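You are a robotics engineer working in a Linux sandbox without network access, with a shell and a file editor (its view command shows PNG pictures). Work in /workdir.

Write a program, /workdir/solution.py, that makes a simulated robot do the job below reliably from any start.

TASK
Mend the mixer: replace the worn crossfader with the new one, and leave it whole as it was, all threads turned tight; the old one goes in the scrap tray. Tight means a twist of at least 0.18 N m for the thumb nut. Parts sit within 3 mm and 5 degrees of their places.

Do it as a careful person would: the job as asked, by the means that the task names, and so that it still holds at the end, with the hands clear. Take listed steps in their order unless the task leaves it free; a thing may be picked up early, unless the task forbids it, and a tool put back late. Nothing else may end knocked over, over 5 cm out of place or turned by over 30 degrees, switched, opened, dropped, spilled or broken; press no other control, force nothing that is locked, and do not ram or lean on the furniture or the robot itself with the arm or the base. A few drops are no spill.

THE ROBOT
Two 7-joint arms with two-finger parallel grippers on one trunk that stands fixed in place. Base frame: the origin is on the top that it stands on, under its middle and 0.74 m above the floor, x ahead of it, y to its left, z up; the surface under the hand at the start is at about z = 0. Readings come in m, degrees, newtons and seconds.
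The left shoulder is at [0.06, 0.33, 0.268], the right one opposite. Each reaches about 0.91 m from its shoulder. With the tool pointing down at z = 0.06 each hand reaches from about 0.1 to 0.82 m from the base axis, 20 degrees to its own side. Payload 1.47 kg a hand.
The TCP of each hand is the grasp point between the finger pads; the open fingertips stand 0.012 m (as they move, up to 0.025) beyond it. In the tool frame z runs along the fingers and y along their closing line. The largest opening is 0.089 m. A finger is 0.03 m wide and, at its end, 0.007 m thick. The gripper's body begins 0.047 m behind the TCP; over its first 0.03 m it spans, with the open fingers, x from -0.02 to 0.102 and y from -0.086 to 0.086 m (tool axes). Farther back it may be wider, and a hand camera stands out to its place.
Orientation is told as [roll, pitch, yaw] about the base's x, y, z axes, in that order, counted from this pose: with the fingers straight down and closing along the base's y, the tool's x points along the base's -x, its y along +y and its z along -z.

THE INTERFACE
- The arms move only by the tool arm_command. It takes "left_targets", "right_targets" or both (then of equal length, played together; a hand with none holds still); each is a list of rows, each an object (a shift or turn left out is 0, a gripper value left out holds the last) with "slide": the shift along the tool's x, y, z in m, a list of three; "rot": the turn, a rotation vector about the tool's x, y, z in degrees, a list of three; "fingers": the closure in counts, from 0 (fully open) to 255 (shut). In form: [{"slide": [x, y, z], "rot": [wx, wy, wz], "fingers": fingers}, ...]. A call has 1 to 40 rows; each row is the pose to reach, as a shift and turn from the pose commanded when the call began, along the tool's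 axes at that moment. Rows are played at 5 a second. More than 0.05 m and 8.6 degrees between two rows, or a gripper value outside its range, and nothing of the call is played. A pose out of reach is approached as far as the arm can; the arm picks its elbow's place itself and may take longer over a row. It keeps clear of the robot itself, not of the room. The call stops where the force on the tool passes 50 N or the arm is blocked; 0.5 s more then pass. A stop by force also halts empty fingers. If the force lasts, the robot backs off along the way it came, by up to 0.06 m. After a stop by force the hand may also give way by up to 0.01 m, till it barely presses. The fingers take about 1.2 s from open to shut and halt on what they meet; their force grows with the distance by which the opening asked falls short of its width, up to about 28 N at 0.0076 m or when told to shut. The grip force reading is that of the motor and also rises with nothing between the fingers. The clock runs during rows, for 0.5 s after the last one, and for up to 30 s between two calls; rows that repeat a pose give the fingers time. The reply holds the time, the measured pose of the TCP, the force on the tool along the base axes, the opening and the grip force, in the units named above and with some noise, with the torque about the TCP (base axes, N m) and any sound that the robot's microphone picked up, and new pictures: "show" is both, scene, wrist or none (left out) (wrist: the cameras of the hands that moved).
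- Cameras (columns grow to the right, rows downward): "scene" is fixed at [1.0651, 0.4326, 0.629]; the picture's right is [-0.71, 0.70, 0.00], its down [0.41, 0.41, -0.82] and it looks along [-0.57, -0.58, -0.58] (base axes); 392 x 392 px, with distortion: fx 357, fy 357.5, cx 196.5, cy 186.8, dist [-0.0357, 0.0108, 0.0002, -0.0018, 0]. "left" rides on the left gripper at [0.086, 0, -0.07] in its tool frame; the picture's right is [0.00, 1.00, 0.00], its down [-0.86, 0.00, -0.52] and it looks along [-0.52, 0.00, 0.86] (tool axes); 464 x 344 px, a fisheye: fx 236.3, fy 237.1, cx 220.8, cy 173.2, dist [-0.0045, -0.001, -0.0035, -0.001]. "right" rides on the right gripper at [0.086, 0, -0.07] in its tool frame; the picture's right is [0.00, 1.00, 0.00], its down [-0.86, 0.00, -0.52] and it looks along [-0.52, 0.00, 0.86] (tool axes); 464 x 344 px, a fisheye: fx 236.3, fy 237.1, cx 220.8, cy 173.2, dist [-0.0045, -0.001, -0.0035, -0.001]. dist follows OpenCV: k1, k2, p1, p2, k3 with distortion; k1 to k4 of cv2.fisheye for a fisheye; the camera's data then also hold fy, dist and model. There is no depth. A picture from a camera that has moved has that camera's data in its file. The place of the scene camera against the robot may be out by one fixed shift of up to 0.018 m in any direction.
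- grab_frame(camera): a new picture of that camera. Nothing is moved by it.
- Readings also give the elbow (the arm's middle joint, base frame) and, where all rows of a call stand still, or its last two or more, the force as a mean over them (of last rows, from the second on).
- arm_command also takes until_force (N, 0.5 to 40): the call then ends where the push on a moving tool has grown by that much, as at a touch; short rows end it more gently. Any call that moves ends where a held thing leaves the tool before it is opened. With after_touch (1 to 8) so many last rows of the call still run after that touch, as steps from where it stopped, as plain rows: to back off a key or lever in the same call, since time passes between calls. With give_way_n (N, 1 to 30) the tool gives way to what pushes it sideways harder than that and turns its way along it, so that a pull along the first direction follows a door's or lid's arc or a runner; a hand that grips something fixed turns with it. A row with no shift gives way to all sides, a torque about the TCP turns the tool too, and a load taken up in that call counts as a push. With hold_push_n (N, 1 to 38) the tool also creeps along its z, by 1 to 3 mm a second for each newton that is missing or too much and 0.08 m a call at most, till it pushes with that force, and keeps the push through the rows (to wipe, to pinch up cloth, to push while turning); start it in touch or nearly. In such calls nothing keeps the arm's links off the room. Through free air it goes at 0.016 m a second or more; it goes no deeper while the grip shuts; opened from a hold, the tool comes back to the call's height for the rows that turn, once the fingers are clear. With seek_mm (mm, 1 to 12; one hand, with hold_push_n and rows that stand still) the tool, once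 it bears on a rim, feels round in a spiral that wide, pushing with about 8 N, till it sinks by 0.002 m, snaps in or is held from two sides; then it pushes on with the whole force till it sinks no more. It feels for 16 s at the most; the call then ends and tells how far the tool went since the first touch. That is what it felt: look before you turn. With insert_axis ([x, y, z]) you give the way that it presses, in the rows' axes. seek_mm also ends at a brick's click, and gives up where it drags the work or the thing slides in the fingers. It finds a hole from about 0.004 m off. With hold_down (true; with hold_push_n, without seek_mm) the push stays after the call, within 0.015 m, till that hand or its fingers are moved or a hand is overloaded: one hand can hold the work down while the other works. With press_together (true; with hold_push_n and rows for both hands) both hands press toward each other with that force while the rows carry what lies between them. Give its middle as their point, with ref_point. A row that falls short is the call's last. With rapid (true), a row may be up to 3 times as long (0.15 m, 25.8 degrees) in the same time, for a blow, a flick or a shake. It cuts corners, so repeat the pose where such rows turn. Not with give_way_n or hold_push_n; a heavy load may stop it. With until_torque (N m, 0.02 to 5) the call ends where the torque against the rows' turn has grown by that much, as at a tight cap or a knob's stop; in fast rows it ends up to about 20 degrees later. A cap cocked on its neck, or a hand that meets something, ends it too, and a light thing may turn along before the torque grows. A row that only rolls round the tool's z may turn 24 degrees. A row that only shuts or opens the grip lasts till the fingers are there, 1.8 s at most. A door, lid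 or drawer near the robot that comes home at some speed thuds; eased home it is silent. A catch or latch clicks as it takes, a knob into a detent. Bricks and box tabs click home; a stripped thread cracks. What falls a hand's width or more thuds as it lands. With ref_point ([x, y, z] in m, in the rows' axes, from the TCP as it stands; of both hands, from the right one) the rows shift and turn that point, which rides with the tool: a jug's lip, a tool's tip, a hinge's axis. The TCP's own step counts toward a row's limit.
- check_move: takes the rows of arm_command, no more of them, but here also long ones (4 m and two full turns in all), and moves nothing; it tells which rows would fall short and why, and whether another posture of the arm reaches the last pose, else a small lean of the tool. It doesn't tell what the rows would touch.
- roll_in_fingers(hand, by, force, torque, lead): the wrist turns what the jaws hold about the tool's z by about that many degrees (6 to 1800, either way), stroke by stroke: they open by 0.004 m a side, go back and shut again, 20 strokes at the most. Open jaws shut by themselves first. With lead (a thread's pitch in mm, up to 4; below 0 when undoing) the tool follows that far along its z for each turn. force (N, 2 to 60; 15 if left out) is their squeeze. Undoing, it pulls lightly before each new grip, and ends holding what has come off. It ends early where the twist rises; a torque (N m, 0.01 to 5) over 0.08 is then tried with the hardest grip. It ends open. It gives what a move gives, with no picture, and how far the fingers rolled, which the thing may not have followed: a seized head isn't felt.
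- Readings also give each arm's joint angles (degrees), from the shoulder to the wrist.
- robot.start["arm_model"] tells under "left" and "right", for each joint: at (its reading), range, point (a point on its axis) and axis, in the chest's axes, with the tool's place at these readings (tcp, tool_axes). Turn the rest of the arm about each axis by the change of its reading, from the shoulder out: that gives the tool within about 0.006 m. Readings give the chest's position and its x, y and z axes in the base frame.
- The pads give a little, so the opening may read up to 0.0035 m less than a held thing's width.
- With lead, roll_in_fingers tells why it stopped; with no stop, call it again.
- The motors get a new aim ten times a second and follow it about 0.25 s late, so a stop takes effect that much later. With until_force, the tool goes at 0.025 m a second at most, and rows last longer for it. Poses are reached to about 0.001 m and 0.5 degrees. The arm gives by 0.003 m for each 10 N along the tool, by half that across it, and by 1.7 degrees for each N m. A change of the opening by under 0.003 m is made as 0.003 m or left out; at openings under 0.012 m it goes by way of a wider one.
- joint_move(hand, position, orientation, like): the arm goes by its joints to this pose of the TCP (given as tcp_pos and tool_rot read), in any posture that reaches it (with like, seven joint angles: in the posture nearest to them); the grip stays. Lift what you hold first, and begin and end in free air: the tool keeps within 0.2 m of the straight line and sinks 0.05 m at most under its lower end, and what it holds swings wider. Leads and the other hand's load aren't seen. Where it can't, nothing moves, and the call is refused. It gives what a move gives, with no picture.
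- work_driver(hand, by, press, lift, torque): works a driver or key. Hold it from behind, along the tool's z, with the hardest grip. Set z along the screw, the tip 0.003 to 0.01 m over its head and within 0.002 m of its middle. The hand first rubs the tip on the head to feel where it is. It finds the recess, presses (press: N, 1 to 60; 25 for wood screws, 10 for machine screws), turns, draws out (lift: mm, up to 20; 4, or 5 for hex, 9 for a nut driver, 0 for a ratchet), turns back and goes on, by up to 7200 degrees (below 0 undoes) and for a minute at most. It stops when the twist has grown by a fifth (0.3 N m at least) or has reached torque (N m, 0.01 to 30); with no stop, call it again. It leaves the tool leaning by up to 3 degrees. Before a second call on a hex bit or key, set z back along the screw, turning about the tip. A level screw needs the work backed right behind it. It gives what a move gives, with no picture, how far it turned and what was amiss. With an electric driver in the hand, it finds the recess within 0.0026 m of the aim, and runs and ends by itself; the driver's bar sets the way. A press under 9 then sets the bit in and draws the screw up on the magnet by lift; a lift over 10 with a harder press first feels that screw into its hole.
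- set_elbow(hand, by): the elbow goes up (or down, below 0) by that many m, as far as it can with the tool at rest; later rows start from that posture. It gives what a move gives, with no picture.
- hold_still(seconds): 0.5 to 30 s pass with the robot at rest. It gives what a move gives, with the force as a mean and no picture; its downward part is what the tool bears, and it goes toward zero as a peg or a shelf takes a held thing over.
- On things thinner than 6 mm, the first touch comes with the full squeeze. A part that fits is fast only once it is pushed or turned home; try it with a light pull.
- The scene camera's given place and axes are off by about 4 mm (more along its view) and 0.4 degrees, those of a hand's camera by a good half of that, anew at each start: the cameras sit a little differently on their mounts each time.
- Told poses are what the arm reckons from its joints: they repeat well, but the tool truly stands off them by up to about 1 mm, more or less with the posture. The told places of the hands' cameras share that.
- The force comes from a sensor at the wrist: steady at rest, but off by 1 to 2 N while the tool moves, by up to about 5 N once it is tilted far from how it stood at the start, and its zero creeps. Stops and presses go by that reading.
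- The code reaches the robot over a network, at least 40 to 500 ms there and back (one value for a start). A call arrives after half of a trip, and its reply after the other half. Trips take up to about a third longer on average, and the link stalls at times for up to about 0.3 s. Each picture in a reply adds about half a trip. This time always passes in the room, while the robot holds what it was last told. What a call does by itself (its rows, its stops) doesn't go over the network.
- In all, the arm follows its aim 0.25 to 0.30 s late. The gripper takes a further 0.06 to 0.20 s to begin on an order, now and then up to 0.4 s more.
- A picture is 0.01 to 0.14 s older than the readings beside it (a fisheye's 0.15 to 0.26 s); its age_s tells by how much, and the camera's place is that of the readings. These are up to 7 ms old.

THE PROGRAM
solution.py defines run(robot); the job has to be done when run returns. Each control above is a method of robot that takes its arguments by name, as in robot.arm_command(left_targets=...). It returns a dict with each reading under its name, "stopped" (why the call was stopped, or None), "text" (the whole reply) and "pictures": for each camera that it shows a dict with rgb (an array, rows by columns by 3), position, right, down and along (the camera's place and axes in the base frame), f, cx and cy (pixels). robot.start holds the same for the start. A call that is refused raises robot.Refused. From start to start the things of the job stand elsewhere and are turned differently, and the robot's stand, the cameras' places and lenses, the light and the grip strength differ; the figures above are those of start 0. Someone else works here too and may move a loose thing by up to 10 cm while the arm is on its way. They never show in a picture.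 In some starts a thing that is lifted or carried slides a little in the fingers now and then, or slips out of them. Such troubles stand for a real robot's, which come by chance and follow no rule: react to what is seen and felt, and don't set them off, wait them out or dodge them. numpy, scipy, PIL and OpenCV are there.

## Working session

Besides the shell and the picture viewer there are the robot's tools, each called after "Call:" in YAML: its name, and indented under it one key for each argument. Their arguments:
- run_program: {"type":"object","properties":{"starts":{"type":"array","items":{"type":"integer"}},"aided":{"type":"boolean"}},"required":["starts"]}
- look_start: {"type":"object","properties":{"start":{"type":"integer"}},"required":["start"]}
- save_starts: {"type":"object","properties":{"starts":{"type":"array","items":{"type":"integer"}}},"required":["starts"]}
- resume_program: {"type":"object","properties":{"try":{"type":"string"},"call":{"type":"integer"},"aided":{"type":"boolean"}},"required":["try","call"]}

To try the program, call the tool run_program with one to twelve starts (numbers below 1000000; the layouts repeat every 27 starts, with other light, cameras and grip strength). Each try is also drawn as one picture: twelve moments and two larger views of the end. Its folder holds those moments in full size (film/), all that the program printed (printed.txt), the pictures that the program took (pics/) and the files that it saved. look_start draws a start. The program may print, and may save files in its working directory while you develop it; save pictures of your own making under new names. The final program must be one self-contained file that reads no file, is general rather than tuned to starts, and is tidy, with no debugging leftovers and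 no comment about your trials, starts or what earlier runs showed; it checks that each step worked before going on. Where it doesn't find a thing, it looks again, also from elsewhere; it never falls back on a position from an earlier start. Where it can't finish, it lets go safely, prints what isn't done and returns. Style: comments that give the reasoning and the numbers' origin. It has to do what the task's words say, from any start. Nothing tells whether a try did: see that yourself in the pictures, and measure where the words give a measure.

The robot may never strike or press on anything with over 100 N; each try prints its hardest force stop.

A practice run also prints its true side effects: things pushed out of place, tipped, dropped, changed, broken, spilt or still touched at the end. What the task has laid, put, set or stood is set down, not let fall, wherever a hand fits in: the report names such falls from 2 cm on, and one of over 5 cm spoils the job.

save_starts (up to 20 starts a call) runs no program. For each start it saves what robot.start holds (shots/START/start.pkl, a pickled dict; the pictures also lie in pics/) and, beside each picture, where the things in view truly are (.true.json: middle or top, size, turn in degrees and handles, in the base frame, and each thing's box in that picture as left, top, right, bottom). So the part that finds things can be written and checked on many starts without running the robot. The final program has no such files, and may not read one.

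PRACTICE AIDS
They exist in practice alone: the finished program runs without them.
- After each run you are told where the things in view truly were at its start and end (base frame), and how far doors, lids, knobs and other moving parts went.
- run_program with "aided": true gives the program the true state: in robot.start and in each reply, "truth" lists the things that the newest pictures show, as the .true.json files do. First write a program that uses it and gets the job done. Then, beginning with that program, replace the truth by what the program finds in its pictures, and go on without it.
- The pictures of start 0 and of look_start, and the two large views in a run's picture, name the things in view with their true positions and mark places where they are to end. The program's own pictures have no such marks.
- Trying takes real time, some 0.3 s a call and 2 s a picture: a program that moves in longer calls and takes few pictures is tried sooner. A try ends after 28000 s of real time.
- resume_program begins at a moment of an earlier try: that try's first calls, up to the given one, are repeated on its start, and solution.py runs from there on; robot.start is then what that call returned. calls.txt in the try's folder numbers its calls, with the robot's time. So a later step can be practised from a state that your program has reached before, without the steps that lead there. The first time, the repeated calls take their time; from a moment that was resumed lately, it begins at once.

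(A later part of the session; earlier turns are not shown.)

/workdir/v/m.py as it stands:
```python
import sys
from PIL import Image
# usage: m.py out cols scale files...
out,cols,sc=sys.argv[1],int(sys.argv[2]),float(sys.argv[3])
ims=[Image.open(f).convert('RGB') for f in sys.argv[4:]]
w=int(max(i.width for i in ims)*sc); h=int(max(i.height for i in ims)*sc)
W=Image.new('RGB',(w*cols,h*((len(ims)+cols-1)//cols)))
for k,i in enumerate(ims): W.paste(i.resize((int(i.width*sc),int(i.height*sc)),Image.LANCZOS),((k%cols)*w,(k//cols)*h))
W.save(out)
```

```bash
cd /workdir; cat runs/010_start0/log.txt | cut -c1-260
```

```text
626 l grip 157 (649.9 168.0 71.1) F(-0.1 0.0 0.1) T(0.00 0.00 0.01) w34.0 j7 -17  
628 l go (640.7 171.2 142.3) F(0.5 0.3 -0.1) T(-0.02 0.08 0.01) w34.0 j7 -18 (-9.2 3.2 -28.8) (0.2 1.5 0.0)  
631 l go (400.1 433.2 116.7) F(-0.1 0.1 0.3) T(0.03 -0.02 0.02) w34.0 j7 41 (-10.0 3.0 -19.9) (0.1 1.5 -0.2)  
632 l go (397.9 433.7 27.5) F(-1.1 -0.7 3.9) T(0.00 -0.09 0.02) w34.0 j7 37 (-12.2 3.5 -19.1) (0.2 1.5 -0.3)  
633 l move (410.4 429.7 44.4) F(-0.3 -0.1 0.0) T(0.03 -0.03 0.00) w34.0 j7 39 (-11.9 3.0 -21.3) (0.4 2.0 -0.1)  
    fine [ 0.3 -0.5 -2.2]
634 l move (410.5 431.2 47.0) F(-0.1 -0.2 0.0) T(0.04 0.00 0.01) w34.0 j7 38 (-11.5 4.0 -20.9) (0.5 1.7 0.1)  
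    fine [0.4 1.  0.4]
635 l move (410.3 430.5 37.2) F(-0.2 0.2 0.0) T(-0.01 -0.03 0.02) w34.0 j7 38 (-11.7 3.3 -20.7) (0.5 1.7 -0.0)  
637 l grip 255 (410.1 430.5 37.0) F(-0.3 0.3 0.1) T(0.02 -0.03 0.00) w10.0 j7 38  
639 l go (401.7 433.3 136.7) F(-0.1 0.0 -2.0) T(0.00 0.01 0.01) w10.0 j7 42 (-8.4 3.1 -19.9) (0.3 1.8 0.1)  
642 l go (608.0 128.2 125.0) F(-0.3 -0.3 -1.0) T(-0.05 -0.03 -0.01) w10.0 j7 76 (-9.8 1.7 -28.0) (0.4 1.7 -0.2)  
644 l go (613.6 127.5 121.8) F(-7.8 2.7 30.2) T(0.06 0.14 0.03) w10.0 j7 76 (-4.2 1.0 -4.2) (-0.0 0.5 -0.1)  
644 l move (615.7 126.8 121.0) F(-7.8 3.1 24.6) T(-0.04 0.23 0.01) w10.0 j7 76 (-6.3 1.4 -9.2) (0.0 0.7 -0.1)  
    fine [-2.1  0.3 -5. ]
646 l move (616.5 125.8 113.6) F(-0.8 -1.3 6.2) T(0.09 -0.17 0.08) w10.0 j7 77 (-7.6 0.7 -21.6) (0.5 1.1 -0.2)  
    fine [ -1.3  -0.7 -12.4]
   TRUE scratch mixer [0.597, 0.096, 0.045] 145.0 0 [0.0, 0.09]
   TRUE fader plate [0.629, 0.144, 0.096] 145.0 7 [0.075, 0.118]
647 l go (616.6 125.8 114.0) F(1.7 -1.5 -2.0) T(-0.05 -0.16 0.03) w10.0 j7 76 (-1.2 -0.7 10.0) (0.2 0.7 -0.2) stopped in row 4 (left hand): TOUCH 
   TRUE fader plate [0.63, 0.144, 0.096] 145.0 6 [0.075, 0.118]
652 l push 10 {'seek_mm': 3} (619.1 129.1 105.3) F(0.9 0.0 -1.5) T(-0.01 -0.07 0.00) w10.0 j7 74 stopped in row 5 (left hand): it sank and bears again, or is held from two sides [('the left tool went since the first touch', [0.002, 0.0029, -0.0085])]
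   TRUE fader plate [0.631, 0.146, 0.085] 145.0 0 [0.072, 0.099]
653 l grip 169 (619.2 129.0 105.4) F(0.0 -0.1 0.2) T(0.04 0.01 0.00) w29.5 j7 74  
654 l go (617.2 126.4 157.3) F(-0.3 0.2 0.0) T(0.00 -0.03 0.01) w29.5 j7 76 (-0.6 -0.1 -0.7) (-0.2 -0.1 0.2)  
   TRUE fader plate [0.631, 0.146, 0.085] 145.0 0 [0.072, 0.099]
658 l go (659.6 418.4 149.8) F(0.1 0.1 0.0) T(0.00 0.03 0.01) w40.5 j7 44 (-0.1 -1.6 -0.5) (-0.3 -0.0 0.1)  
660 l go (659.7 419.9 40.6) F(0.0 0.3 0.2) T(-0.03 0.01 0.01) w40.5 j7 44 (0.0 -0.1 0.3) (0.0 0.0 0.2)  
662 l move (659.8 419.8 40.5) F(0.0 -0.1 0.2) T(0.04 0.01 0.01) w40.5 j7 44 (0.1 -0.3 0.5) (-0.0 0.0 -0.2)  
    fine [ 0.1 -0.2  0.2]
662 l move (659.8 419.8 40.5) F(0.0 0.1 0.0) T(0.00 0.01 0.01) w40.5 j7 44 (0.2 -0.5 0.7) (-0.0 0.0 0.0)  
    fine [ 0.1 -0.2  0.2]
664 l move (659.9 420.2 29.4) F(-0.2 -0.1 0.3) T(0.03 -0.02 0.02) w40.5 j7 44 (0.3 -0.1 0.1) (-0.0 0.0 0.0)  
666 l grip 255 (659.9 419.9 29.2) F(0.2 -0.3 0.1) T(0.07 0.04 0.01) w24.8 j7 44  
667 l go (659.1 419.3 150.0) F(0.1 -0.1 -1.2) T(0.03 0.03 0.01) w24.8 j7 44 (-0.6 -0.7 -0.3) (0.1 0.1 0.1)  
670 l go (586.3 213.6 144.7) F(0.0 0.0 0.1) T(0.04 0.02 0.02) w24.8 j7 126 (0.4 -0.0 0.5) (-0.0 -0.2 0.0)  
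670 l go (586.0 213.2 116.5) F(-0.1 -0.3 -0.2) T(0.06 -0.01 0.02) w24.8 j7 125 (0.1 -0.4 0.3) (-0.0 -0.2 -0.1)  
672 l move (585.7 213.3 116.4) F(-0.1 -0.2 -0.1) T(0.04 0.00 0.01) w24.8 j7 125 (-0.1 -0.8 0.5) (-0.0 -0.4 -0.1)  
    fine [-0.2 -0.3  0.2]
672 l move (586.4 214.3 116.3) F(0.0 -0.2 -0.4) T(0.05 0.02 0.01) w24.8 j7 125 (0.5 -0.1 0.6) (-0.0 0.1 -0.2)  
    fine [0.5 0.7 0.1]
   TRUE thumb nut [0.6, 0.42, 0.008] -22.0 0 [0.0, 0.015]
   TRUE thumb nut [0.587, 0.214, 0.092] 39.0 0 [0.084, 0.1]
675 l go (586.1 214.5 111.4) F(0.2 -0.1 0.5) T(0.07 0.03 0.02) w24.8 j7 125 (0.2 0.9 7.2) (0.0 0.4 -0.1) stopped in row 4 (left hand): TOUCH 
   TRUE thumb nut [0.6, 0.42, 0.008] -22.0 0 [0.0, 0.015]
   TRUE thumb nut [0.586, 0.215, 0.087] 39.0 0 [0.079, 0.094]
680 l push 5 {'seek_mm': 4} (585.9 214.6 111.3) F(0.0 0.2 0.7) T(-0.02 0.03 -0.02) w24.8 j7 124 stopped in row 5 (left hand): it sank and bears again, or is held from two sides [('the left tool went since the first touch', [-0.0002, 0.0001, -0.0001])]
   TRUE thumb nut [0.6, 0.42, 0.008] -22.0 0 [0.0, 0.015]
   TRUE thumb nut [0.586, 0.215, 0.087] 39.0 0 [0.079, 0.094]
684 l spin -270 (586.0 214.5 110.5) F(-0.1 1.0 -0.3) T(-0.04 0.03 0.04) w24.8 j7 -132  
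   TRUE thumb nut [0.6, 0.42, 0.008] -22.0 0 [0.0, 0.015]
   TRUE thumb nut [0.586, 0.215, 0.086] 129.0 0 [0.079, 0.094]
686 l grip 152 (586.0 214.5 110.5) F(-0.3 0.3 0.1) T(-0.02 -0.02 0.01) w36.0 j7 -132  
689 l spin 270 (585.7 215.0 110.0) F(-0.1 -0.1 0.0) T(0.04 0.00 0.01) w36.0 j7 124  
690 l grip 255 (585.6 214.8 110.4) F(-0.9 -0.1 0.3) T(-0.02 0.02 0.02) w24.8 j7 123  
694 l spin -270 (585.9 214.6 109.7) F(0.4 0.0 0.2) T(0.07 0.05 0.02) w24.8 j7 -132  
   TRUE thumb nut [0.6, 0.42, 0.008] -22.0 0 [0.0, 0.015]
   TRUE thumb nut [0.586, 0.215, 0.086] -141.0 0 [0.078, 0.093]
695 l grip 152 (585.9 214.6 109.7) F(-0.1 -0.2 -0.1) T(0.05 -0.01 0.01) w36.0 j7 -132  
699 l spin 270 (586.0 214.7 110.0) F(0.0 -0.2 -0.1) T(0.05 0.01 0.01) w36.0 j7 124  
700 l grip 255 (586.0 214.8 109.8) F(0.0 0.2 0.1) T(-0.04 0.04 0.01) w24.8 j7 124  
704 l spin -270 (586.1 214.6 109.3) F(-0.1 0.3 0.3) T(-0.01 0.03 0.02) w24.8 j7 -132  
706 l grip 152 (586.1 214.6 109.2) F(0.1 0.1 0.4) T(0.00 0.04 0.02) w36.0 j7 -132  
709 l spin 270 (586.4 214.4 109.5) F(0.1 0.0 0.1) T(0.01 0.03 0.01) w36.0 j7 124  
711 l grip 255 (586.0 214.2 109.5) F(-1.9 -0.9 0.3) T(0.02 0.07 0.01) w24.8 j7 124  
714 l spin -270 (586.6 214.8 108.8) F(-0.5 -0.3 0.1) T(0.07 -0.05 0.03) w24.8 j7 -131  
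715 l grip 152 (586.7 214.8 108.8) F(-0.1 0.1 0.2) T(0.00 0.00 0.01) w36.0 j7 -131  
718 l spin 270 (586.1 215.1 108.8) F(-0.4 -0.4 0.0) T(0.07 -0.05 0.01) w36.0 j7 123  
720 l grip 255 (586.2 214.9 108.9) F(0.9 0.4 0.1) T(-0.02 0.01 0.01) w24.8 j7 123  
723 l spin -270 (586.3 214.7 108.3) F(0.0 0.4 0.1) T(-0.02 -0.02 0.04) w24.8 j7 -131  
   TRUE thumb nut [0.6, 0.42, 0.008] -22.0 0 [0.0, 0.015]
   TRUE thumb nut [0.586, 0.215, 0.084] 130.0 0 [0.076, 0.091]
725 l grip 152 (586.3 214.7 108.3) F(0.0 0.2 -0.1) T(0.00 0.01 0.01) w36.0 j7 -131  
728 l spin 270 (585.9 214.7 108.1) F(-0.1 -0.3 0.2) T(0.06 -0.01 0.00) w36.0 j7 124  
730 l grip 255 (586.3 214.5 108.1) F(-0.1 -0.1 -0.1) T(0.04 0.00 0.03) w24.8 j7 124  
733 l spin -270 (586.1 214.7 107.7) F(-0.1 0.2 -0.1) T(0.01 -0.01 0.04) w24.8 j7 -132  
734 l grip 152 (586.2 214.7 107.7) F(0.1 0.2 0.0) T(-0.01 0.02 0.01) w36.0 j7 -131  
738 l spin 270 (586.0 216.1 107.0) F(-0.1 0.4 -0.1) T(-0.04 -0.01 0.01) w36.0 j7 124  
739 l grip 255 (586.1 214.3 107.4) F(-0.2 0.0 0.1) T(-0.03 0.01 0.02) w24.8 j7 124  
742 l spin -270 (586.5 214.6 106.7) F(0.2 0.3 -0.1) T(0.01 0.01 0.04) w24.8 j7 -131  
744 l grip 152 (586.5 214.6 106.7) F(-0.2 0.0 0.2) T(0.02 -0.02 0.02) w36.0 j7 -131  
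747 l spin 270 (586.5 215.1 106.8) F(0.0 -0.2 0.3) T(0.03 0.01 0.01) w36.0 j7 124  
749 l grip 255 (586.0 214.8 106.7) F(0.0 0.2 -0.1) T(-0.02 0.03 0.01) w24.8 j7 124  
753 l spin -270 (586.2 214.7 106.3) F(0.1 -0.3 -0.1) T(0.06 0.05 -0.03) w24.8 j7 -131  
754 l grip 152 (586.2 214.7 106.3) F(-0.2 0.0 -0.2) T(0.01 -0.01 0.01) w36.0 j7 -131  
757 l spin 270 (585.7 214.5 106.3) F(-0.4 -0.4 0.0) T(0.04 -0.05 0.00) w36.0 j7 124  
759 l grip 255 (586.0 214.9 106.5) F(0.3 -0.4 -0.3) T(0.01 0.06 0.04) w24.8 j7 123  
760 l spin -200 (586.0 214.9 106.5) F(-0.1 -0.1 0.1) T(-0.02 -0.05 -0.10) w24.8 j7 122 stopped in row 2 (left hand): the torque grew by the amount asked 
761 l spin -5 (586.0 214.9 106.5) F(0.2 0.3 0.6) T(-0.01 0.22 0.14) w24.8 j7 117  
762 l spin -5 (586.0 214.9 106.5) F(0.0 0.0 0.0) T(-0.05 0.03 0.20) w24.8 j7 113  
763 l spin -5 (586.0 215.1 106.5) F(-0.2 0.1 0.2) T(-0.03 -0.03 0.26) w24.8 j7 108  
764 l spin -5 (586.1 215.1 106.5) F(-0.3 0.2 0.3) T(0.03 0.11 0.31) w24.8 j7 103  
765 l spin -5 (586.2 215.3 106.3) F(-0.1 0.0 0.1) T(0.00 0.00 0.38) w25.3 j7 98  
   TRUE scratch mixer [0.596, 0.096, 0.045] 145.0 0 [0.0, 0.09]
   TRUE thumb nut [0.6, 0.42, 0.008] -22.0 0 [0.0, 0.015]
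   TRUE thumb nut [0.586, 0.215, 0.082] 17.0 0 [0.075, 0.09]
767 l grip 140 (586.1 214.9 106.3) F(0.1 0.1 -0.1) T(-0.01 0.04 0.01) w40.0 j7 98  
768 l move (585.6 214.6 146.5) F(0.0 0.1 -0.2) T(0.00 0.01 0.01) w40.0 j7 98 (-0.4 -0.3 0.0) (-0.1 0.0 -0.1)  
770 l go (598.8 419.1 149.7) F(0.1 0.0 -0.1) T(0.00 0.03 0.01) w40.0 j7 42 (-1.1 -0.6 0.2) (0.0 -0.1 -0.1)  
772 l go (599.3 420.1 39.1) F(0.1 -0.1 0.2) T(0.03 0.03 0.01) w40.0 j7 40 (-0.6 0.4 -0.4) (0.1 -0.1 0.0)  
773 l move (600.3 419.2 40.7) F(0.0 -0.1 0.3) T(0.03 0.02 0.01) w40.0 j7 41 (-0.2 -0.1 0.8) (0.1 -0.2 0.0)  
    fine [ 0.4 -0.5  1.2]
774 l move (599.6 419.7 39.4) F(-0.2 0.1 0.1) T(0.00 -0.01 0.01) w40.0 j7 40 (-0.5 -0.1 0.7) (0.2 -0.3 -0.0)  
    fine [-0.3  0.  -0.1]
775 l move (599.9 419.9 28.8) F(0.0 0.1 0.1) T(0.01 0.02 0.02) w40.0 j7 40 (-0.2 0.1 0.6) (0.1 -0.3 -0.0)  
776 l grip 255 (599.6 419.9 28.4) F(-0.2 0.0 0.1) T(0.03 0.02 0.01) w24.8 j7 40  
778 l go (599.7 419.7 150.1) F(0.1 0.2 -0.2) T(-0.02 0.04 0.01) w0.0 j7 42 (-0.2 0.0 0.6) (0.1 -0.1 0.0) stopped in row 4 (left hand): the held thing left the tool [('heard', 'thud')]
780 l go (610.3 389.6 149.0) F(-0.2 -0.1 0.1) T(0.02 -0.01 0.00) w0.0 j7 51 (-98.7 261.7 5.6) (0.1 -0.0 -55.3) stopped in row 1 (left hand): the held thing left the tool 
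782 l go (709.0 128.2 115.6) F(-0.2 0.4 0.2) T(-0.04 -0.03 0.00) w0.0 j7 128 (0.0 0.3 0.2) (0.0 0.2 0.1)  
783 l move (708.6 127.8 115.4) F(0.0 0.1 0.0) T(0.00 0.01 0.01) w0.0 j7 128 (-0.4 0.1 0.2) (0.2 0.1 0.1)  
    fine [-0.4 -0.1 -0. ]
784 l move (708.5 127.7 115.3) F(-0.4 0.0 -0.1) T(0.01 -0.05 0.02) w0.0 j7 128 (-0.9 -0.1 0.1) (0.4 -0.1 0.0)  
    fine [-0.5 -0.2 -0.1]
   TRUE thumb nut [0.598, 0.418, 0.008] -21.0 0 [0.0, 0.015]
   TRUE thumb nut [0.586, 0.215, 0.082] 17.0 0 [0.075, 0.09]
787 l go (708.9 128.1 107.3) F(-0.4 0.2 0.7) T(-0.01 0.00 0.02) w0.0 j7 128 (-0.1 0.2 3.9) (0.3 -0.1 -0.1) stopped in row 6 (left hand): TOUCH 
   TRUE thumb nut [0.598, 0.418, 0.008] -21.0 0 [0.0, 0.015]
   TRUE thumb nut [0.586, 0.215, 0.082] 17.0 0 [0.075, 0.09]
805 l push 5 {'seek_mm': 4} (706.8 126.8 107.1) F(1.7 -0.5 5.0) T(0.02 -0.02 0.00) w0.0 j7 128  [('the left tool went since the first touch', [-0.0029, -0.0013, 0.0])]
   TRUE thumb nut [0.598, 0.418, 0.008] -21.0 0 [0.0, 0.015]
   TRUE thumb nut [0.586, 0.215, 0.082] 17.0 0 [0.075, 0.09]
809 l spin -270 (705.2 127.5 107.2) F(0.2 0.3 2.1) T(0.01 -0.06 0.02) w0.0 j7 -125  
   TRUE thumb nut [0.598, 0.418, 0.008] -21.0 0 [0.0, 0.015]
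   TRUE thumb nut [0.586, 0.215, 0.082] 17.0 0 [0.075, 0.09]
811 l grip 152 (705.6 126.8 105.9) F(-0.1 0.1 0.0) T(0.00 0.00 0.00) w36.0 j7 -125  
814 l spin 270 (705.3 127.5 106.4) F(0.0 0.1 -0.2) T(-0.01 0.01 0.01) w36.0 j7 127  
816 l grip 255 (705.2 127.1 107.4) F(0.1 0.6 1.8) T(0.00 -0.02 0.02) w0.0 j7 127  
820 l spin -270 (705.2 127.4 107.4) F(-0.4 0.3 2.6) T(-0.01 -0.03 0.03) w0.0 j7 -126  
   TRUE thumb nut [0.598, 0.418, 0.008] -21.0 0 [0.0, 0.015]
   TRUE thumb nut [0.586, 0.215, 0.082] 17.0 0 [0.075, 0.09]
822 l grip 152 (705.1 127.3 106.9) F(-0.3 0.1 0.2) T(0.00 -0.02 0.01) w36.0 j7 -126  
825 l spin 270 (705.4 126.6 106.5) F(0.0 0.1 0.5) T(-0.01 0.01 0.02) w36.0 j7 126  
827 l grip 255 (705.7 127.2 107.3) F(0.3 0.7 1.7) T(0.01 -0.01 0.01) w0.0 j7 126  
831 l spin -270 (705.4 127.2 107.2) F(-0.2 1.3 3.1) T(-0.02 -0.03 0.02) w0.0 j7 -126  
832 l grip 152 (705.4 127.4 105.9) F(-0.1 -0.1 0.0) T(0.02 0.00 0.01) w36.0 j7 -126  
836 l spin 270 (705.1 127.8 105.5) F(0.1 0.0 -0.1) T(0.01 0.03 0.02) w36.0 j7 126  
837 l grip 255 (705.1 127.4 107.1) F(0.5 0.3 1.6) T(0.06 -0.05 0.02) w0.0 j7 126  
841 l spin -270 (704.5 126.7 107.3) F(0.1 -0.1 0.9) T(0.01 -0.05 0.02) w0.0 j7 -126  
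843 l grip 152 (705.2 127.4 107.1) F(-0.1 -0.1 0.1) T(0.02 0.00 0.01) w36.0 j7 -126  
846 l spin 270 (704.9 126.8 106.8) F(-0.1 -0.1 0.1) T(0.02 -0.01 0.01) w36.0 j7 126  
848 l grip 255 (704.9 126.8 107.2) F(-0.4 -0.3 0.4) T(0.04 -0.04 0.01) w0.0 j7 125  
851 l spin -270 (705.3 127.1 107.2) F(-0.2 0.6 2.9) T(0.04 0.00 0.02) w0.0 j7 -126  
   TRUE thumb nut [0.598, 0.418, 0.008] -21.0 0 [0.0, 0.015]
   TRUE thumb nut [0.586, 0.215, 0.082] 17.0 0 [0.075, 0.09]
853 l grip 152 (705.0 127.3 106.5) F(-0.1 -0.1 0.2) T(0.01 0.00 0.00) w36.0 j7 -126  
856 l spin 270 (705.7 128.5 106.3) F(-0.2 0.2 0.6) T(-0.03 -0.02 0.01) w36.0 j7 125  
858 l grip 255 (705.8 127.5 107.2) F(0.8 1.2 2.1) T(-0.02 -0.01 0.01) w0.0 j7 125  
862 l spin -270 (705.7 127.7 107.2) F(-0.4 0.8 2.7) T(0.02 -0.04 0.00) w0.0 j7 -127  
863 l grip 152 (705.4 127.6 105.8) F(-0.1 0.1 -0.1) T(-0.01 0.01 0.01) w36.0 j7 -126  
866 l spin 270 (705.2 126.6 105.5) F(-0.1 -0.2 0.2) T(0.02 0.00 0.00) w36.0 j7 125  
868 l grip 255 (705.7 127.2 107.2) F(1.2 1.3 2.6) T(0.02 -0.01 0.01) w0.0 j7 125  
872 l spin -270 (705.4 127.5 107.2) F(-1.0 1.0 3.6) T(0.05 0.00 0.02) w0.0 j7 -127  
873 l grip 152 (704.9 127.1 105.8) F(0.0 0.4 0.1) T(-0.06 0.02 0.01) w36.0 j7 -127  
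876 l spin 270 (705.3 127.2 106.1) F(-0.3 0.1 0.0) T(0.00 -0.03 0.01) w36.0 j7 125  
878 l grip 255 (705.2 126.8 107.0) F(0.7 0.6 2.5) T(0.01 0.00 0.01) w0.0 j7 125  
882 l spin -270 (705.2 127.0 107.0) F(0.4 0.4 1.3) T(0.01 -0.01 0.01) w0.0 j7 -127  
884 l grip 152 (705.0 126.9 107.0) F(0.2 -0.1 0.3) T(0.02 0.06 0.00) w36.0 j7 -127  
887 l spin 270 (704.8 127.0 106.5) F(-0.1 -0.4 0.1) T(0.07 0.02 0.02) w36.0 j7 125  
888 l grip 255 (705.3 127.3 107.4) F(0.1 -0.1 1.0) T(0.06 0.03 0.00) w0.0 j7 125  
894 l spin -200 (705.3 127.4 107.4) F(-0.2 0.1 0.6) T(-0.01 0.03 0.01) w0.0 j7 -61  
895 l spin -5 (705.6 127.9 107.1) F(0.2 0.4 0.4) T(-0.01 0.04 0.01) w0.0 j7 -66  
896 l spin -5 (705.5 127.3 107.2) F(-0.4 -0.1 1.7) T(0.07 0.01 0.02) w0.0 j7 -70  
897 l spin -5 (705.3 127.5 107.2) F(0.0 0.0 1.0) T(0.04 0.00 0.02) w0.0 j7 -75  
898 l spin -5 (705.1 127.0 107.2) F(0.0 -0.1 0.5) T(0.00 0.03 0.00) w0.0 j7 -80  
899 l spin -5 (705.3 127.6 107.2) F(0.2 0.2 0.5) T(0.01 0.04 0.02) w0.0 j7 -85  
900 l spin -5 (705.2 127.3 107.2) F(0.2 0.0 0.3) T(0.03 0.03 0.01) w0.0 j7 -89  
901 l spin -5 (705.4 127.1 107.2) F(0.1 0.0 1.5) T(0.05 -0.01 0.00) w0.0 j7 -94  
902 l spin -5 (705.2 127.0 107.2) F(0.1 0.2 0.7) T(0.01 0.02 0.00) w0.0 j7 -98  
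903 l spin -5 (705.3 127.3 107.2) F(-0.1 0.2 0.5) T(0.01 -0.01 0.01) w0.0 j7 -103  
904 l spin -5 (705.2 126.9 107.3) F(0.0 0.1 0.1) T(0.01 0.01 0.00) w0.0 j7 -108  
   TRUE scratch mixer [0.596, 0.096, 0.045] 145.0 0 [0.0, 0.09]
   TRUE thumb nut [0.598, 0.418, 0.008] -21.0 0 [0.0, 0.015]
   TRUE thumb nut [0.586, 0.215, 0.082] 17.0 0 [0.075, 0.09]
907 l grip 140 (705.3 127.1 106.7) F(-0.1 0.1 -0.1) T(0.01 0.00 0.01) w40.0 j7 -108  
908 l move (704.5 127.2 147.1) F(0.1 -0.1 0.0) T(0.05 0.04 0.01) w40.0 j7 -109 (-0.7 0.2 0.1) (-0.1 -0.2 0.1)  
914 l go (658.7 360.8 148.4) F(-0.1 -0.3 0.0) T(0.07 -0.01 0.01) w36.0 j7 48 (-1.5 0.3 0.0) (-0.1 -0.1 0.4)  
915 l go (658.4 360.5 37.8) F(0.1 0.0 0.2) T(0.02 0.02 0.02) w36.0 j7 47 (-1.8 0.0 -0.6) (-0.1 -0.1 0.2)  
916 l move (660.2 360.4 38.2) F(0.0 0.0 -0.4) T(0.01 0.02 0.01) w36.0 j7 47 (-1.8 -0.1 -0.8) (-0.1 -0.2 0.4)  
    fine [ 0.  -0.1 -0.2]
917 l move (660.6 360.5 28.6) F(0.1 -0.1 0.0) T(0.04 0.03 0.01) w36.0 j7 46 (-1.4 0.0 -0.4) (-0.1 -0.2 0.4)  
919 l grip 255 (660.6 360.4 28.8) F(0.0 0.0 -0.1) T(0.01 0.01 0.01) w14.0 j7 46  
920 l go (658.2 360.1 147.7) F(0.0 -0.3 -0.4) T(0.06 0.03 0.02) w14.0 j7 48 (-2.0 -0.4 -0.7) (-0.1 0.1 0.2)  
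922 l go (647.2 168.7 146.6) F(0.1 0.1 0.0) T(0.02 0.04 0.01) w14.0 j7 69 (0.1 0.1 -0.2) (0.0 -0.1 0.4)  
923 l go (646.9 168.8 120.2) F(0.3 -0.1 0.0) T(0.04 0.07 0.01) w14.0 j7 69 (-0.2 0.2 -0.6) (-0.1 -0.1 0.3)  
924 l move (647.3 167.9 121.3) F(0.3 0.0 -0.1) T(0.02 0.07 0.01) w14.0 j7 68 (-0.0 -0.4 -0.1) (-0.1 -0.2 0.2)  
    fine [ 0.2 -0.7  0.5]
925 l move (646.9 168.9 121.0) F(0.2 0.1 0.0) T(0.02 0.03 0.01) w14.0 j7 68 (-0.2 -0.1 0.1) (-0.2 -0.2 0.0)  
    fine [-0.2  0.3  0.2]
   TRUE channel fader cap [0.611, 0.361, 0.009] 144.0 0 [0.0, 0.017]
   TRUE channel fader cap [0.56, 0.36, 0.009] 145.0 0 [0.0, 0.017]
   TRUE crossfader cap [0.647, 0.168, 0.101] 145.0 0 [0.092, 0.109]
928 l go (647.6 169.3 112.2) F(0.5 0.4 0.0) T(0.05 0.05 0.00) w14.0 j7 68 (0.5 0.7 8.4) (0.0 0.0 0.3) stopped in row 7 (left hand): TOUCH 
   TRUE channel fader cap [0.611, 0.361, 0.009] 144.0 0 [0.0, 0.017]
   TRUE channel fader cap [0.56, 0.36, 0.009] 145.0 0 [0.0, 0.017]
   TRUE crossfader cap [0.648, 0.169, 0.092] 146.0 0 [0.084, 0.101]
932 l push 30 {'seek_mm': 4} (647.7 170.0 106.3) F(0.8 0.2 0.4) T(0.06 0.06 0.03) w14.0 j7 68 stopped in row 5 (left hand): it sank and bears again, or is held from two sides [('the left tool went since the first touch', [-0.0003, 0.0008, -0.0067]), ('heard', 
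   TRUE channel fader cap [0.611, 0.361, 0.009] 144.0 0 [0.0, 0.017]
   TRUE channel fader cap [0.56, 0.36, 0.009] 145.0 0 [0.0, 0.017]
   TRUE crossfader cap [0.648, 0.17, 0.086] 145.0 0 [0.078, 0.095]
934 l grip 152 (647.7 170.0 106.2) F(0.1 0.1 0.2) T(0.00 0.03 0.01) w36.5 j7 68  
935 l move (647.9 170.0 145.6) F(0.0 -0.4 -0.5) T(0.07 0.02 0.02) w36.5 j7 69 (0.2 0.0 -0.7) (-0.0 0.1 0.0)  
937 l go (609.7 360.1 147.1) F(0.0 -0.4 0.0) T(0.06 0.03 0.01) w36.5 j7 48 (-0.1 0.3 -0.5) (0.1 -0.1 0.0)  
939 l go (608.9 360.0 36.3) F(0.4 0.4 0.0) T(-0.03 0.07 0.00) w36.5 j7 46 (-0.9 0.2 -1.3) (0.1 0.1 0.0)  
940 l move (610.9 359.7 38.5) F(0.2 -0.3 0.0) T(0.07 0.04 0.01) w36.5 j7 46 (0.2 0.1 -0.4) (0.1 0.0 0.0)  
    fine [ 1.1 -0.1  0.9]
941 l move (609.3 359.6 37.2) F(0.3 -0.1 -0.1) T(0.04 0.08 0.00) w36.5 j7 46 (-0.3 -0.1 -0.8) (0.1 0.0 -0.0)  
    fine [-0.5 -0.2 -0.4]
942 l move (609.5 359.6 28.4) F(-0.1 0.1 0.3) T(0.01 0.03 0.01) w36.5 j7 46 (-0.1 -0.1 0.4) (0.1 0.0 -0.0)  
943 l grip 255 (609.3 359.4 28.4) F(0.1 -0.2 0.4) T(0.06 0.03 0.01) w22.0 j7 46  
945 l go (609.4 359.6 147.2) F(0.3 0.0 -0.4) T(0.01 0.06 0.01) w22.0 j7 48 (-0.4 -0.2 -0.4) (0.0 0.0 0.0)  
947 l go (647.2 88.5 145.9) F(-0.1 0.4 0.0) T(-0.04 0.00 0.01) w22.0 j7 76 (0.0 0.4 -0.5) (0.1 0.0 -0.1)  
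948 l go (646.8 88.2 119.8) F(0.1 -0.4 -0.2) T(0.07 0.03 0.01) w22.0 j7 76 (-0.4 0.1 -0.6) (0.1 0.1 -0.1)  
949 l move (647.4 88.0 120.4) F(0.3 -0.4 0.1) T(0.07 0.07 0.01) w22.0 j7 76 (-0.1 -0.0 -0.6) (0.1 0.1 -0.2)  
    fine [ 0.2 -0.1 -0. ]
   TRUE channel fader cap [0.648, 0.09, 0.101] 145.0 0 [0.092, 0.109]
   TRUE channel fader cap [0.56, 0.36, 0.009] 145.0 0 [0.0, 0.017]
   TRUE crossfader cap [0.648, 0.17, 0.086] 145.0 0 [0.078, 0.095]
952 l go (647.4 88.4 113.0) F(0.0 0.2 0.3) T(0.06 0.02 0.01) w22.0 j7 76 (0.2 0.3 9.6) (0.1 0.1 -0.1) stopped in row 7 (left hand): TOUCH 
   TRUE channel fader cap [0.649, 0.09, 0.093] 145.0 0 [0.085, 0.102]
   TRUE channel fader cap [0.56, 0.36, 0.009] 145.0 0 [0.0, 0.017]
   TRUE crossfader cap [0.648, 0.17, 0.086] 145.0 0 [0.078, 0.095]
956 l push 30 {'seek_mm': 4} (647.6 89.0 107.0) F(0.1 0.4 0.7) T(0.06 0.06 0.01) w22.0 j7 76 stopped in row 5 (left hand): it sank and bears again, or is held from two sides [('the left tool went since the first touch', [-0.0002, 0.0007, -0.006])]
   TRUE channel fader cap [0.649, 0.09, 0.087] 145.0 0 [0.079, 0.096]
   TRUE channel fader cap [0.56, 0.36, 0.009] 145.0 0 [0.0, 0.017]
   TRUE crossfader cap [0.648, 0.17, 0.086] 145.0 0 [0.078, 0.095]
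958 l grip 152 (647.5 88.6 106.4) F(0.3 -0.2 0.4) T(0.05 0.08 0.02) w36.5 j7 76  
959 l move (647.8 89.3 145.7) F(0.2 -0.4 -0.5) T(0.08 0.05 0.01) w36.5 j7 76 (0.2 0.3 -1.3) (0.1 0.1 0.0)  
962 l go (559.7 359.6 147.2) F(0.3 -0.3 -0.1) T(0.06 0.07 0.01) w36.5 j7 48 (0.1 -0.2 -0.6) (-0.3 -0.0 -0.1)  
963 l go (559.8 359.9 37.1) F(0.4 -0.2 0.2) T(0.04 0.08 0.01) w36.5 j7 45 (0.2 0.1 -0.7) (-0.1 -0.0 0.0)  
964 l move (559.4 359.8 38.3) F(0.2 -0.1 -0.2) T(0.03 0.06 0.01) w36.5 j7 45 (0.0 0.1 -0.2) (-0.3 -0.0 0.0)  
    fine [-0.2  0.   0.5]
965 l move (559.6 359.5 37.1) F(0.6 -0.2 0.1) T(0.05 0.11 0.01) w36.5 j7 46 (0.0 -0.2 -0.9) (-0.0 0.3 0.0)  
    fine [ 0.  -0.3 -0.7]
966 l move (559.9 359.8 27.7) F(0.2 -0.2 0.1) T(0.05 0.05 0.02) w36.5 j7 46 (0.3 0.1 -0.3) (-0.0 0.3 0.0)  
968 l grip 255 (559.6 359.6 27.5) F(0.4 -0.2 0.1) T(0.06 0.08 0.02) w22.0 j7 46  
969 l go (558.8 359.6 147.1) F(0.2 0.1 -0.4) T(-0.01 0.06 0.01) w22.0 j7 48 (-0.8 -0.2 -0.7) (-0.1 0.3 -0.0)  
971 l go (571.9 143.4 145.9) F(0.5 0.2 -0.2) T(-0.02 0.10 0.01) w22.0 j7 74 (0.7 -0.1 0.4) (-0.1 -0.0 0.0)  
972 l go (571.8 143.4 118.8) F(0.3 -0.1 -0.1) T(0.04 0.07 0.01) w22.0 j7 74 (0.6 -0.1 -0.7) (-0.1 -0.0 -0.1)  
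974 l move (569.9 143.1 120.1) F(0.3 -0.1 -0.2) T(0.05 0.07 0.00) w22.0 j7 74 (-0.6 -0.4 -0.1) (-0.1 0.3 -0.0)  
    fine [-1.3 -0.4  0.6]
975 l move (572.0 143.7 118.9) F(0.4 -0.2 -0.3) T(0.04 0.08 0.01) w22.0 j7 74 (0.2 -0.2 -0.7) (-0.2 0.2 0.0)  
    fine [ 0.8  0.2 -0.6]
   TRUE channel fader cap [0.649, 0.09, 0.087] 145.0 0 [0.079, 0.096]
   TRUE channel fader cap [0.572, 0.144, 0.1] 146.0 1 [0.091, 0.109]
   TRUE crossfader cap [0.648, 0.17, 0.086] 145.0 0 [0.078, 0.095]
978 l go (572.5 143.0 106.5) F(2.8 -1.7 0.5) T(0.03 0.01 0.01) w22.0 j7 74 (1.3 -0.5 4.0) (-0.3 -0.2 -0.1) stopped in row 9 (left hand): TOUCH 
   TRUE channel fader cap [0.649, 0.09, 0.087] 145.0 0 [0.079, 0.096]
   TRUE channel fader cap [0.573, 0.143, 0.087] 146.0 1 [0.079, 0.096]
   TRUE crossfader cap [0.648, 0.17, 0.086] 145.0 0 [0.078, 0.095]
988 l push 30 {'seek_mm': 4} (573.4 143.2 105.1) F(0.6 -0.3 1.1) T(0.06 -0.05 0.04) w22.0 j7 73 stopped in row 5 (left hand): it sank and bears again, or is held from two sides [('the left tool went since the first touch', [0.001, 0.0003, -0.0011]), ('heard', 
   TRUE channel fader cap [0.649, 0.09, 0.087] 145.0 0 [0.079, 0.096]
   TRUE channel fader cap [0.574, 0.143, 0.086] 145.0 0 [0.078, 0.095]
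   TRUE crossfader cap [0.648, 0.17, 0.086] 145.0 0 [0.078, 0.095]
990 l grip 152 (573.4 143.2 105.1) F(0.1 0.0 -0.1) T(0.02 0.03 0.01) w36.5 j7 73  
990 l move (573.7 143.1 144.7) F(0.3 0.0 0.1) T(0.01 0.05 0.00) w36.5 j7 73 (0.3 -0.1 -0.4) (-0.1 -0.2 0.1)  
```

```bash
cd /workdir; grep -n "heard" runs/010_start0/log.txt | sed 's/.*heard/heard/'; python3 v/m.py v/a.png 3 1.0 shots/1/pics/*scene.png shots/1/pics/*left.png shots/1/pics/*right.png shots/4/pics/*scene.png shots/4/pics/*left.png shots/4/pics/*right.png shots/11/pics/*scene.png shots/11/pics/*left.png shots/11/pics/*right.png; ls runs/010_start0 runs/010_start0/film | head -60; tail -5 runs/010_start0/calls.txt
```

```text
heard', 'thud')]
heard', 'snap')]
heard', 'snap')]
runs/010_start0:
c00.png
c01.png
c02.png
c10.png
c11.png
c12.png
c20.png
c21.png
c22.png
calls.txt
film
film.png
log.pkl
log.txt
n00.png
n01.png
n02.png
n0e.png
n0s0.png
n0s1.png
n0s4.png
n10.png
n11.png
n12.png
n1e.png
n1s0.png
n1s1.png
n1s4.png
pics
pl0.png
pl1.png
pl2.png
pl3.png
printed.txt
solution.py

runs/010_start0/film:
00_594s.png
01_626s.png
02_660s.png
03_695s.png
04_733s.png
05_772s.png
06_772s.png
07_814s.png
08_858s.png
09_903s.png
10_952s.png
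11_991s.png
519 978.1 s grab_frame
520 987.9 s arm_command
521 988.1 s grab_frame
522 989.6 s arm_command
523 990.5 s arm_command
```

View /workdir/v/a.png

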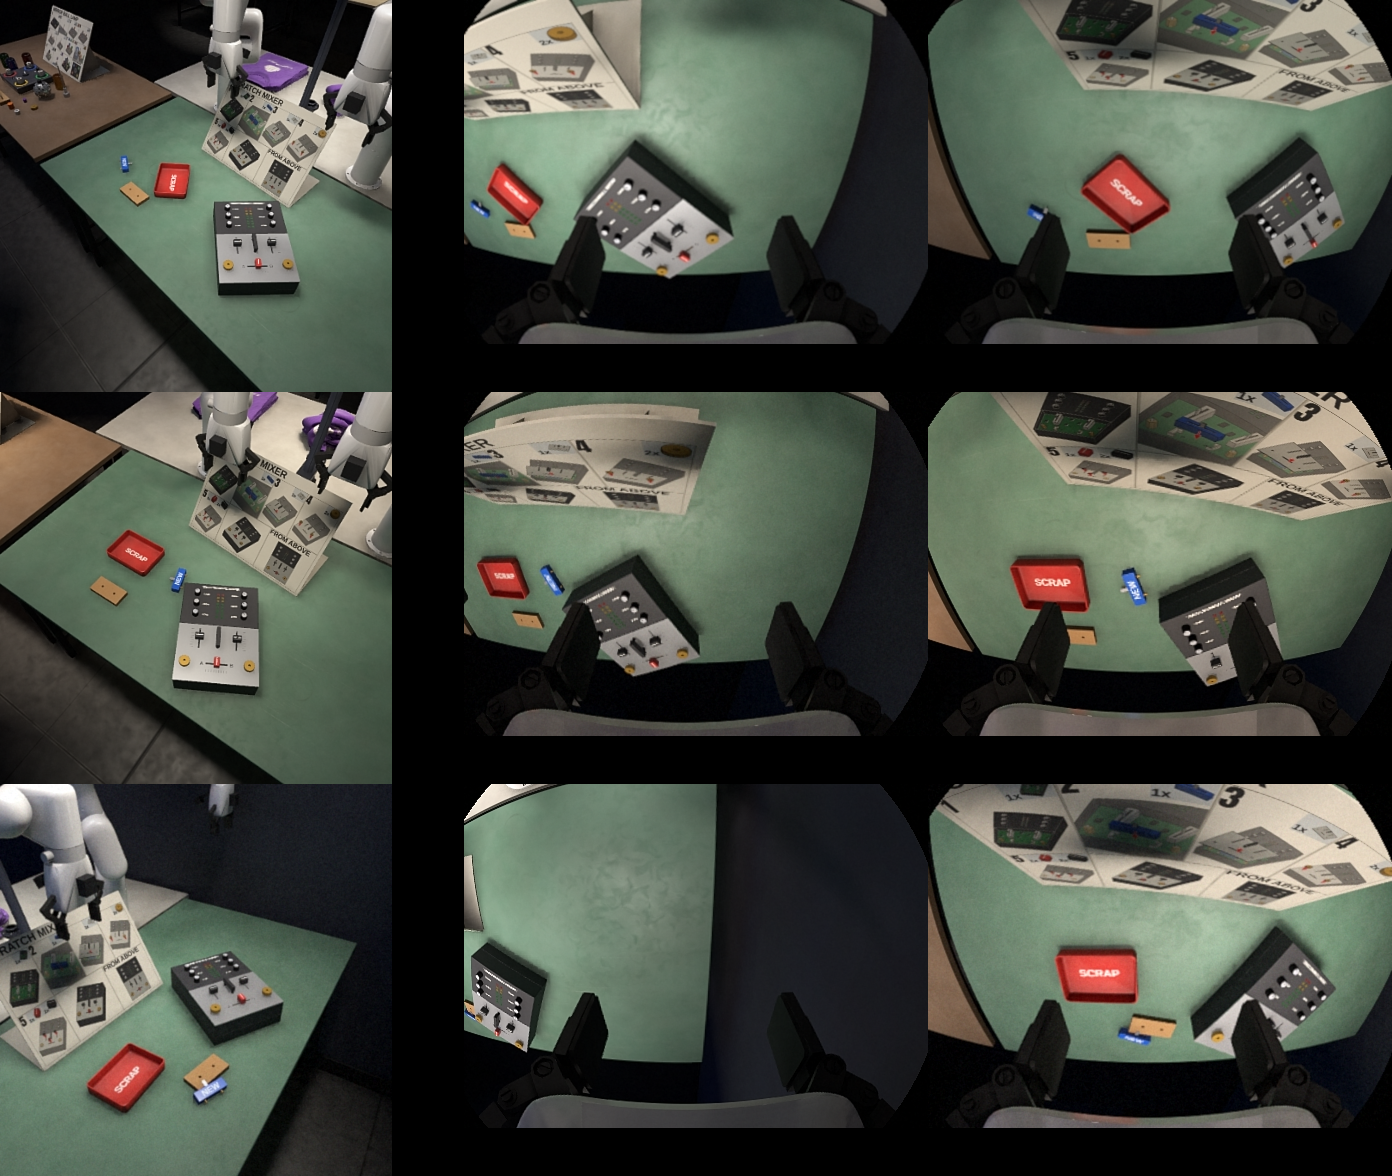

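```bash
cd /workdir; python3 v/m.py v/a.png 7 0.72 $(for i in $(seq 0 27); do ls shots/$i/pics/*scene.png | head -1; done); cat shots/1/pics/*scene.true.json | head -c 2500
```

```text
{"time_s": 0.0, "things": [{"name": "scratch mixer", "centre": [0.601, 0.231, 0.045], "size": [0.2, 0.27, 0.09], "yaw": 136.0, "tilt": 0, "foot_top_z": [0.0, 0.09], "box": [213, 201, 300, 295]}, {"name": "fader plate", "centre": [0.644, 0.275, 0.085], "size": [0.2, 0.146, 0.027], "yaw": 136.0, "tilt": 0, "foot_top_z": [0.072, 0.099], "box": [216, 233, 300, 283]}, {"name": "new crossfader", "centre": [0.629, -0.334, 0.009], "size": [0.076, 0.018, 0.047], "yaw": -121.0, "tilt": 90, "foot_top_z": [0.0, 0.018], "box": [119, 155, 133, 173]}, {"name": "thumb nut", "centre": [0.72, 0.244, 0.082], "size": [0.026, 0.026, 0.015], "yaw": 136.0, "tilt": 0, "foot_top_z": [0.075, 0.09], "box": [223, 260, 234, 270]}, {"name": "thumb nut", "centre": [0.611, 0.35, 0.082], "size": [0.026, 0.026, 0.015], "yaw": 136.0, "tilt": 0, "foot_top_z": [0.075, 0.09], "box": [282, 259, 293, 270]}, {"name": "channel fader cap", "centre": [0.652, 0.217, 0.086], "size": [0.022, 0.014, 0.017], "yaw": 136.0, "tilt": 0, "foot_top_z": [0.078, 0.095], "box": [233, 239, 242, 247]}, {"name": "channel fader cap", "centre": [0.586, 0.281, 0.086], "size": [0.022, 0.014, 0.017], "yaw": 136.0, "tilt": 0, "foot_top_z": [0.078, 0.095], "box": [267, 239, 276, 246]}, {"name": "crossfader cap", "centre": [0.664, 0.295, 0.086], "size": [0.014, 0.022, 0.017], "yaw": 136.0, "tilt": 0, "foot_top_z": [0.078, 0.095], "box": [255, 258, 262, 269]}, {"name": "scrap", "top": [0.569, -0.14, 0.004], "size": [0.144, 0.104], "yaw": 41.0}, {"name": "leaflet", "centre": [0.274, 0.012, 0.133], "size": [0.42, 0.193, 0.265], "yaw": 88.0, "tilt": 0, "foot_top_z":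 [0.0, 0.265], "box": [202, 77, 337, 209]}, {"name": "scrap tray", "centre": [0.569, -0.14, 0.015], "size": [0.15, 0.11, 0.03], "yaw": 41.0, "tilt": 0, "foot_top_z": [0.0, 0.03], "box": [154, 162, 190, 199]}]}
```

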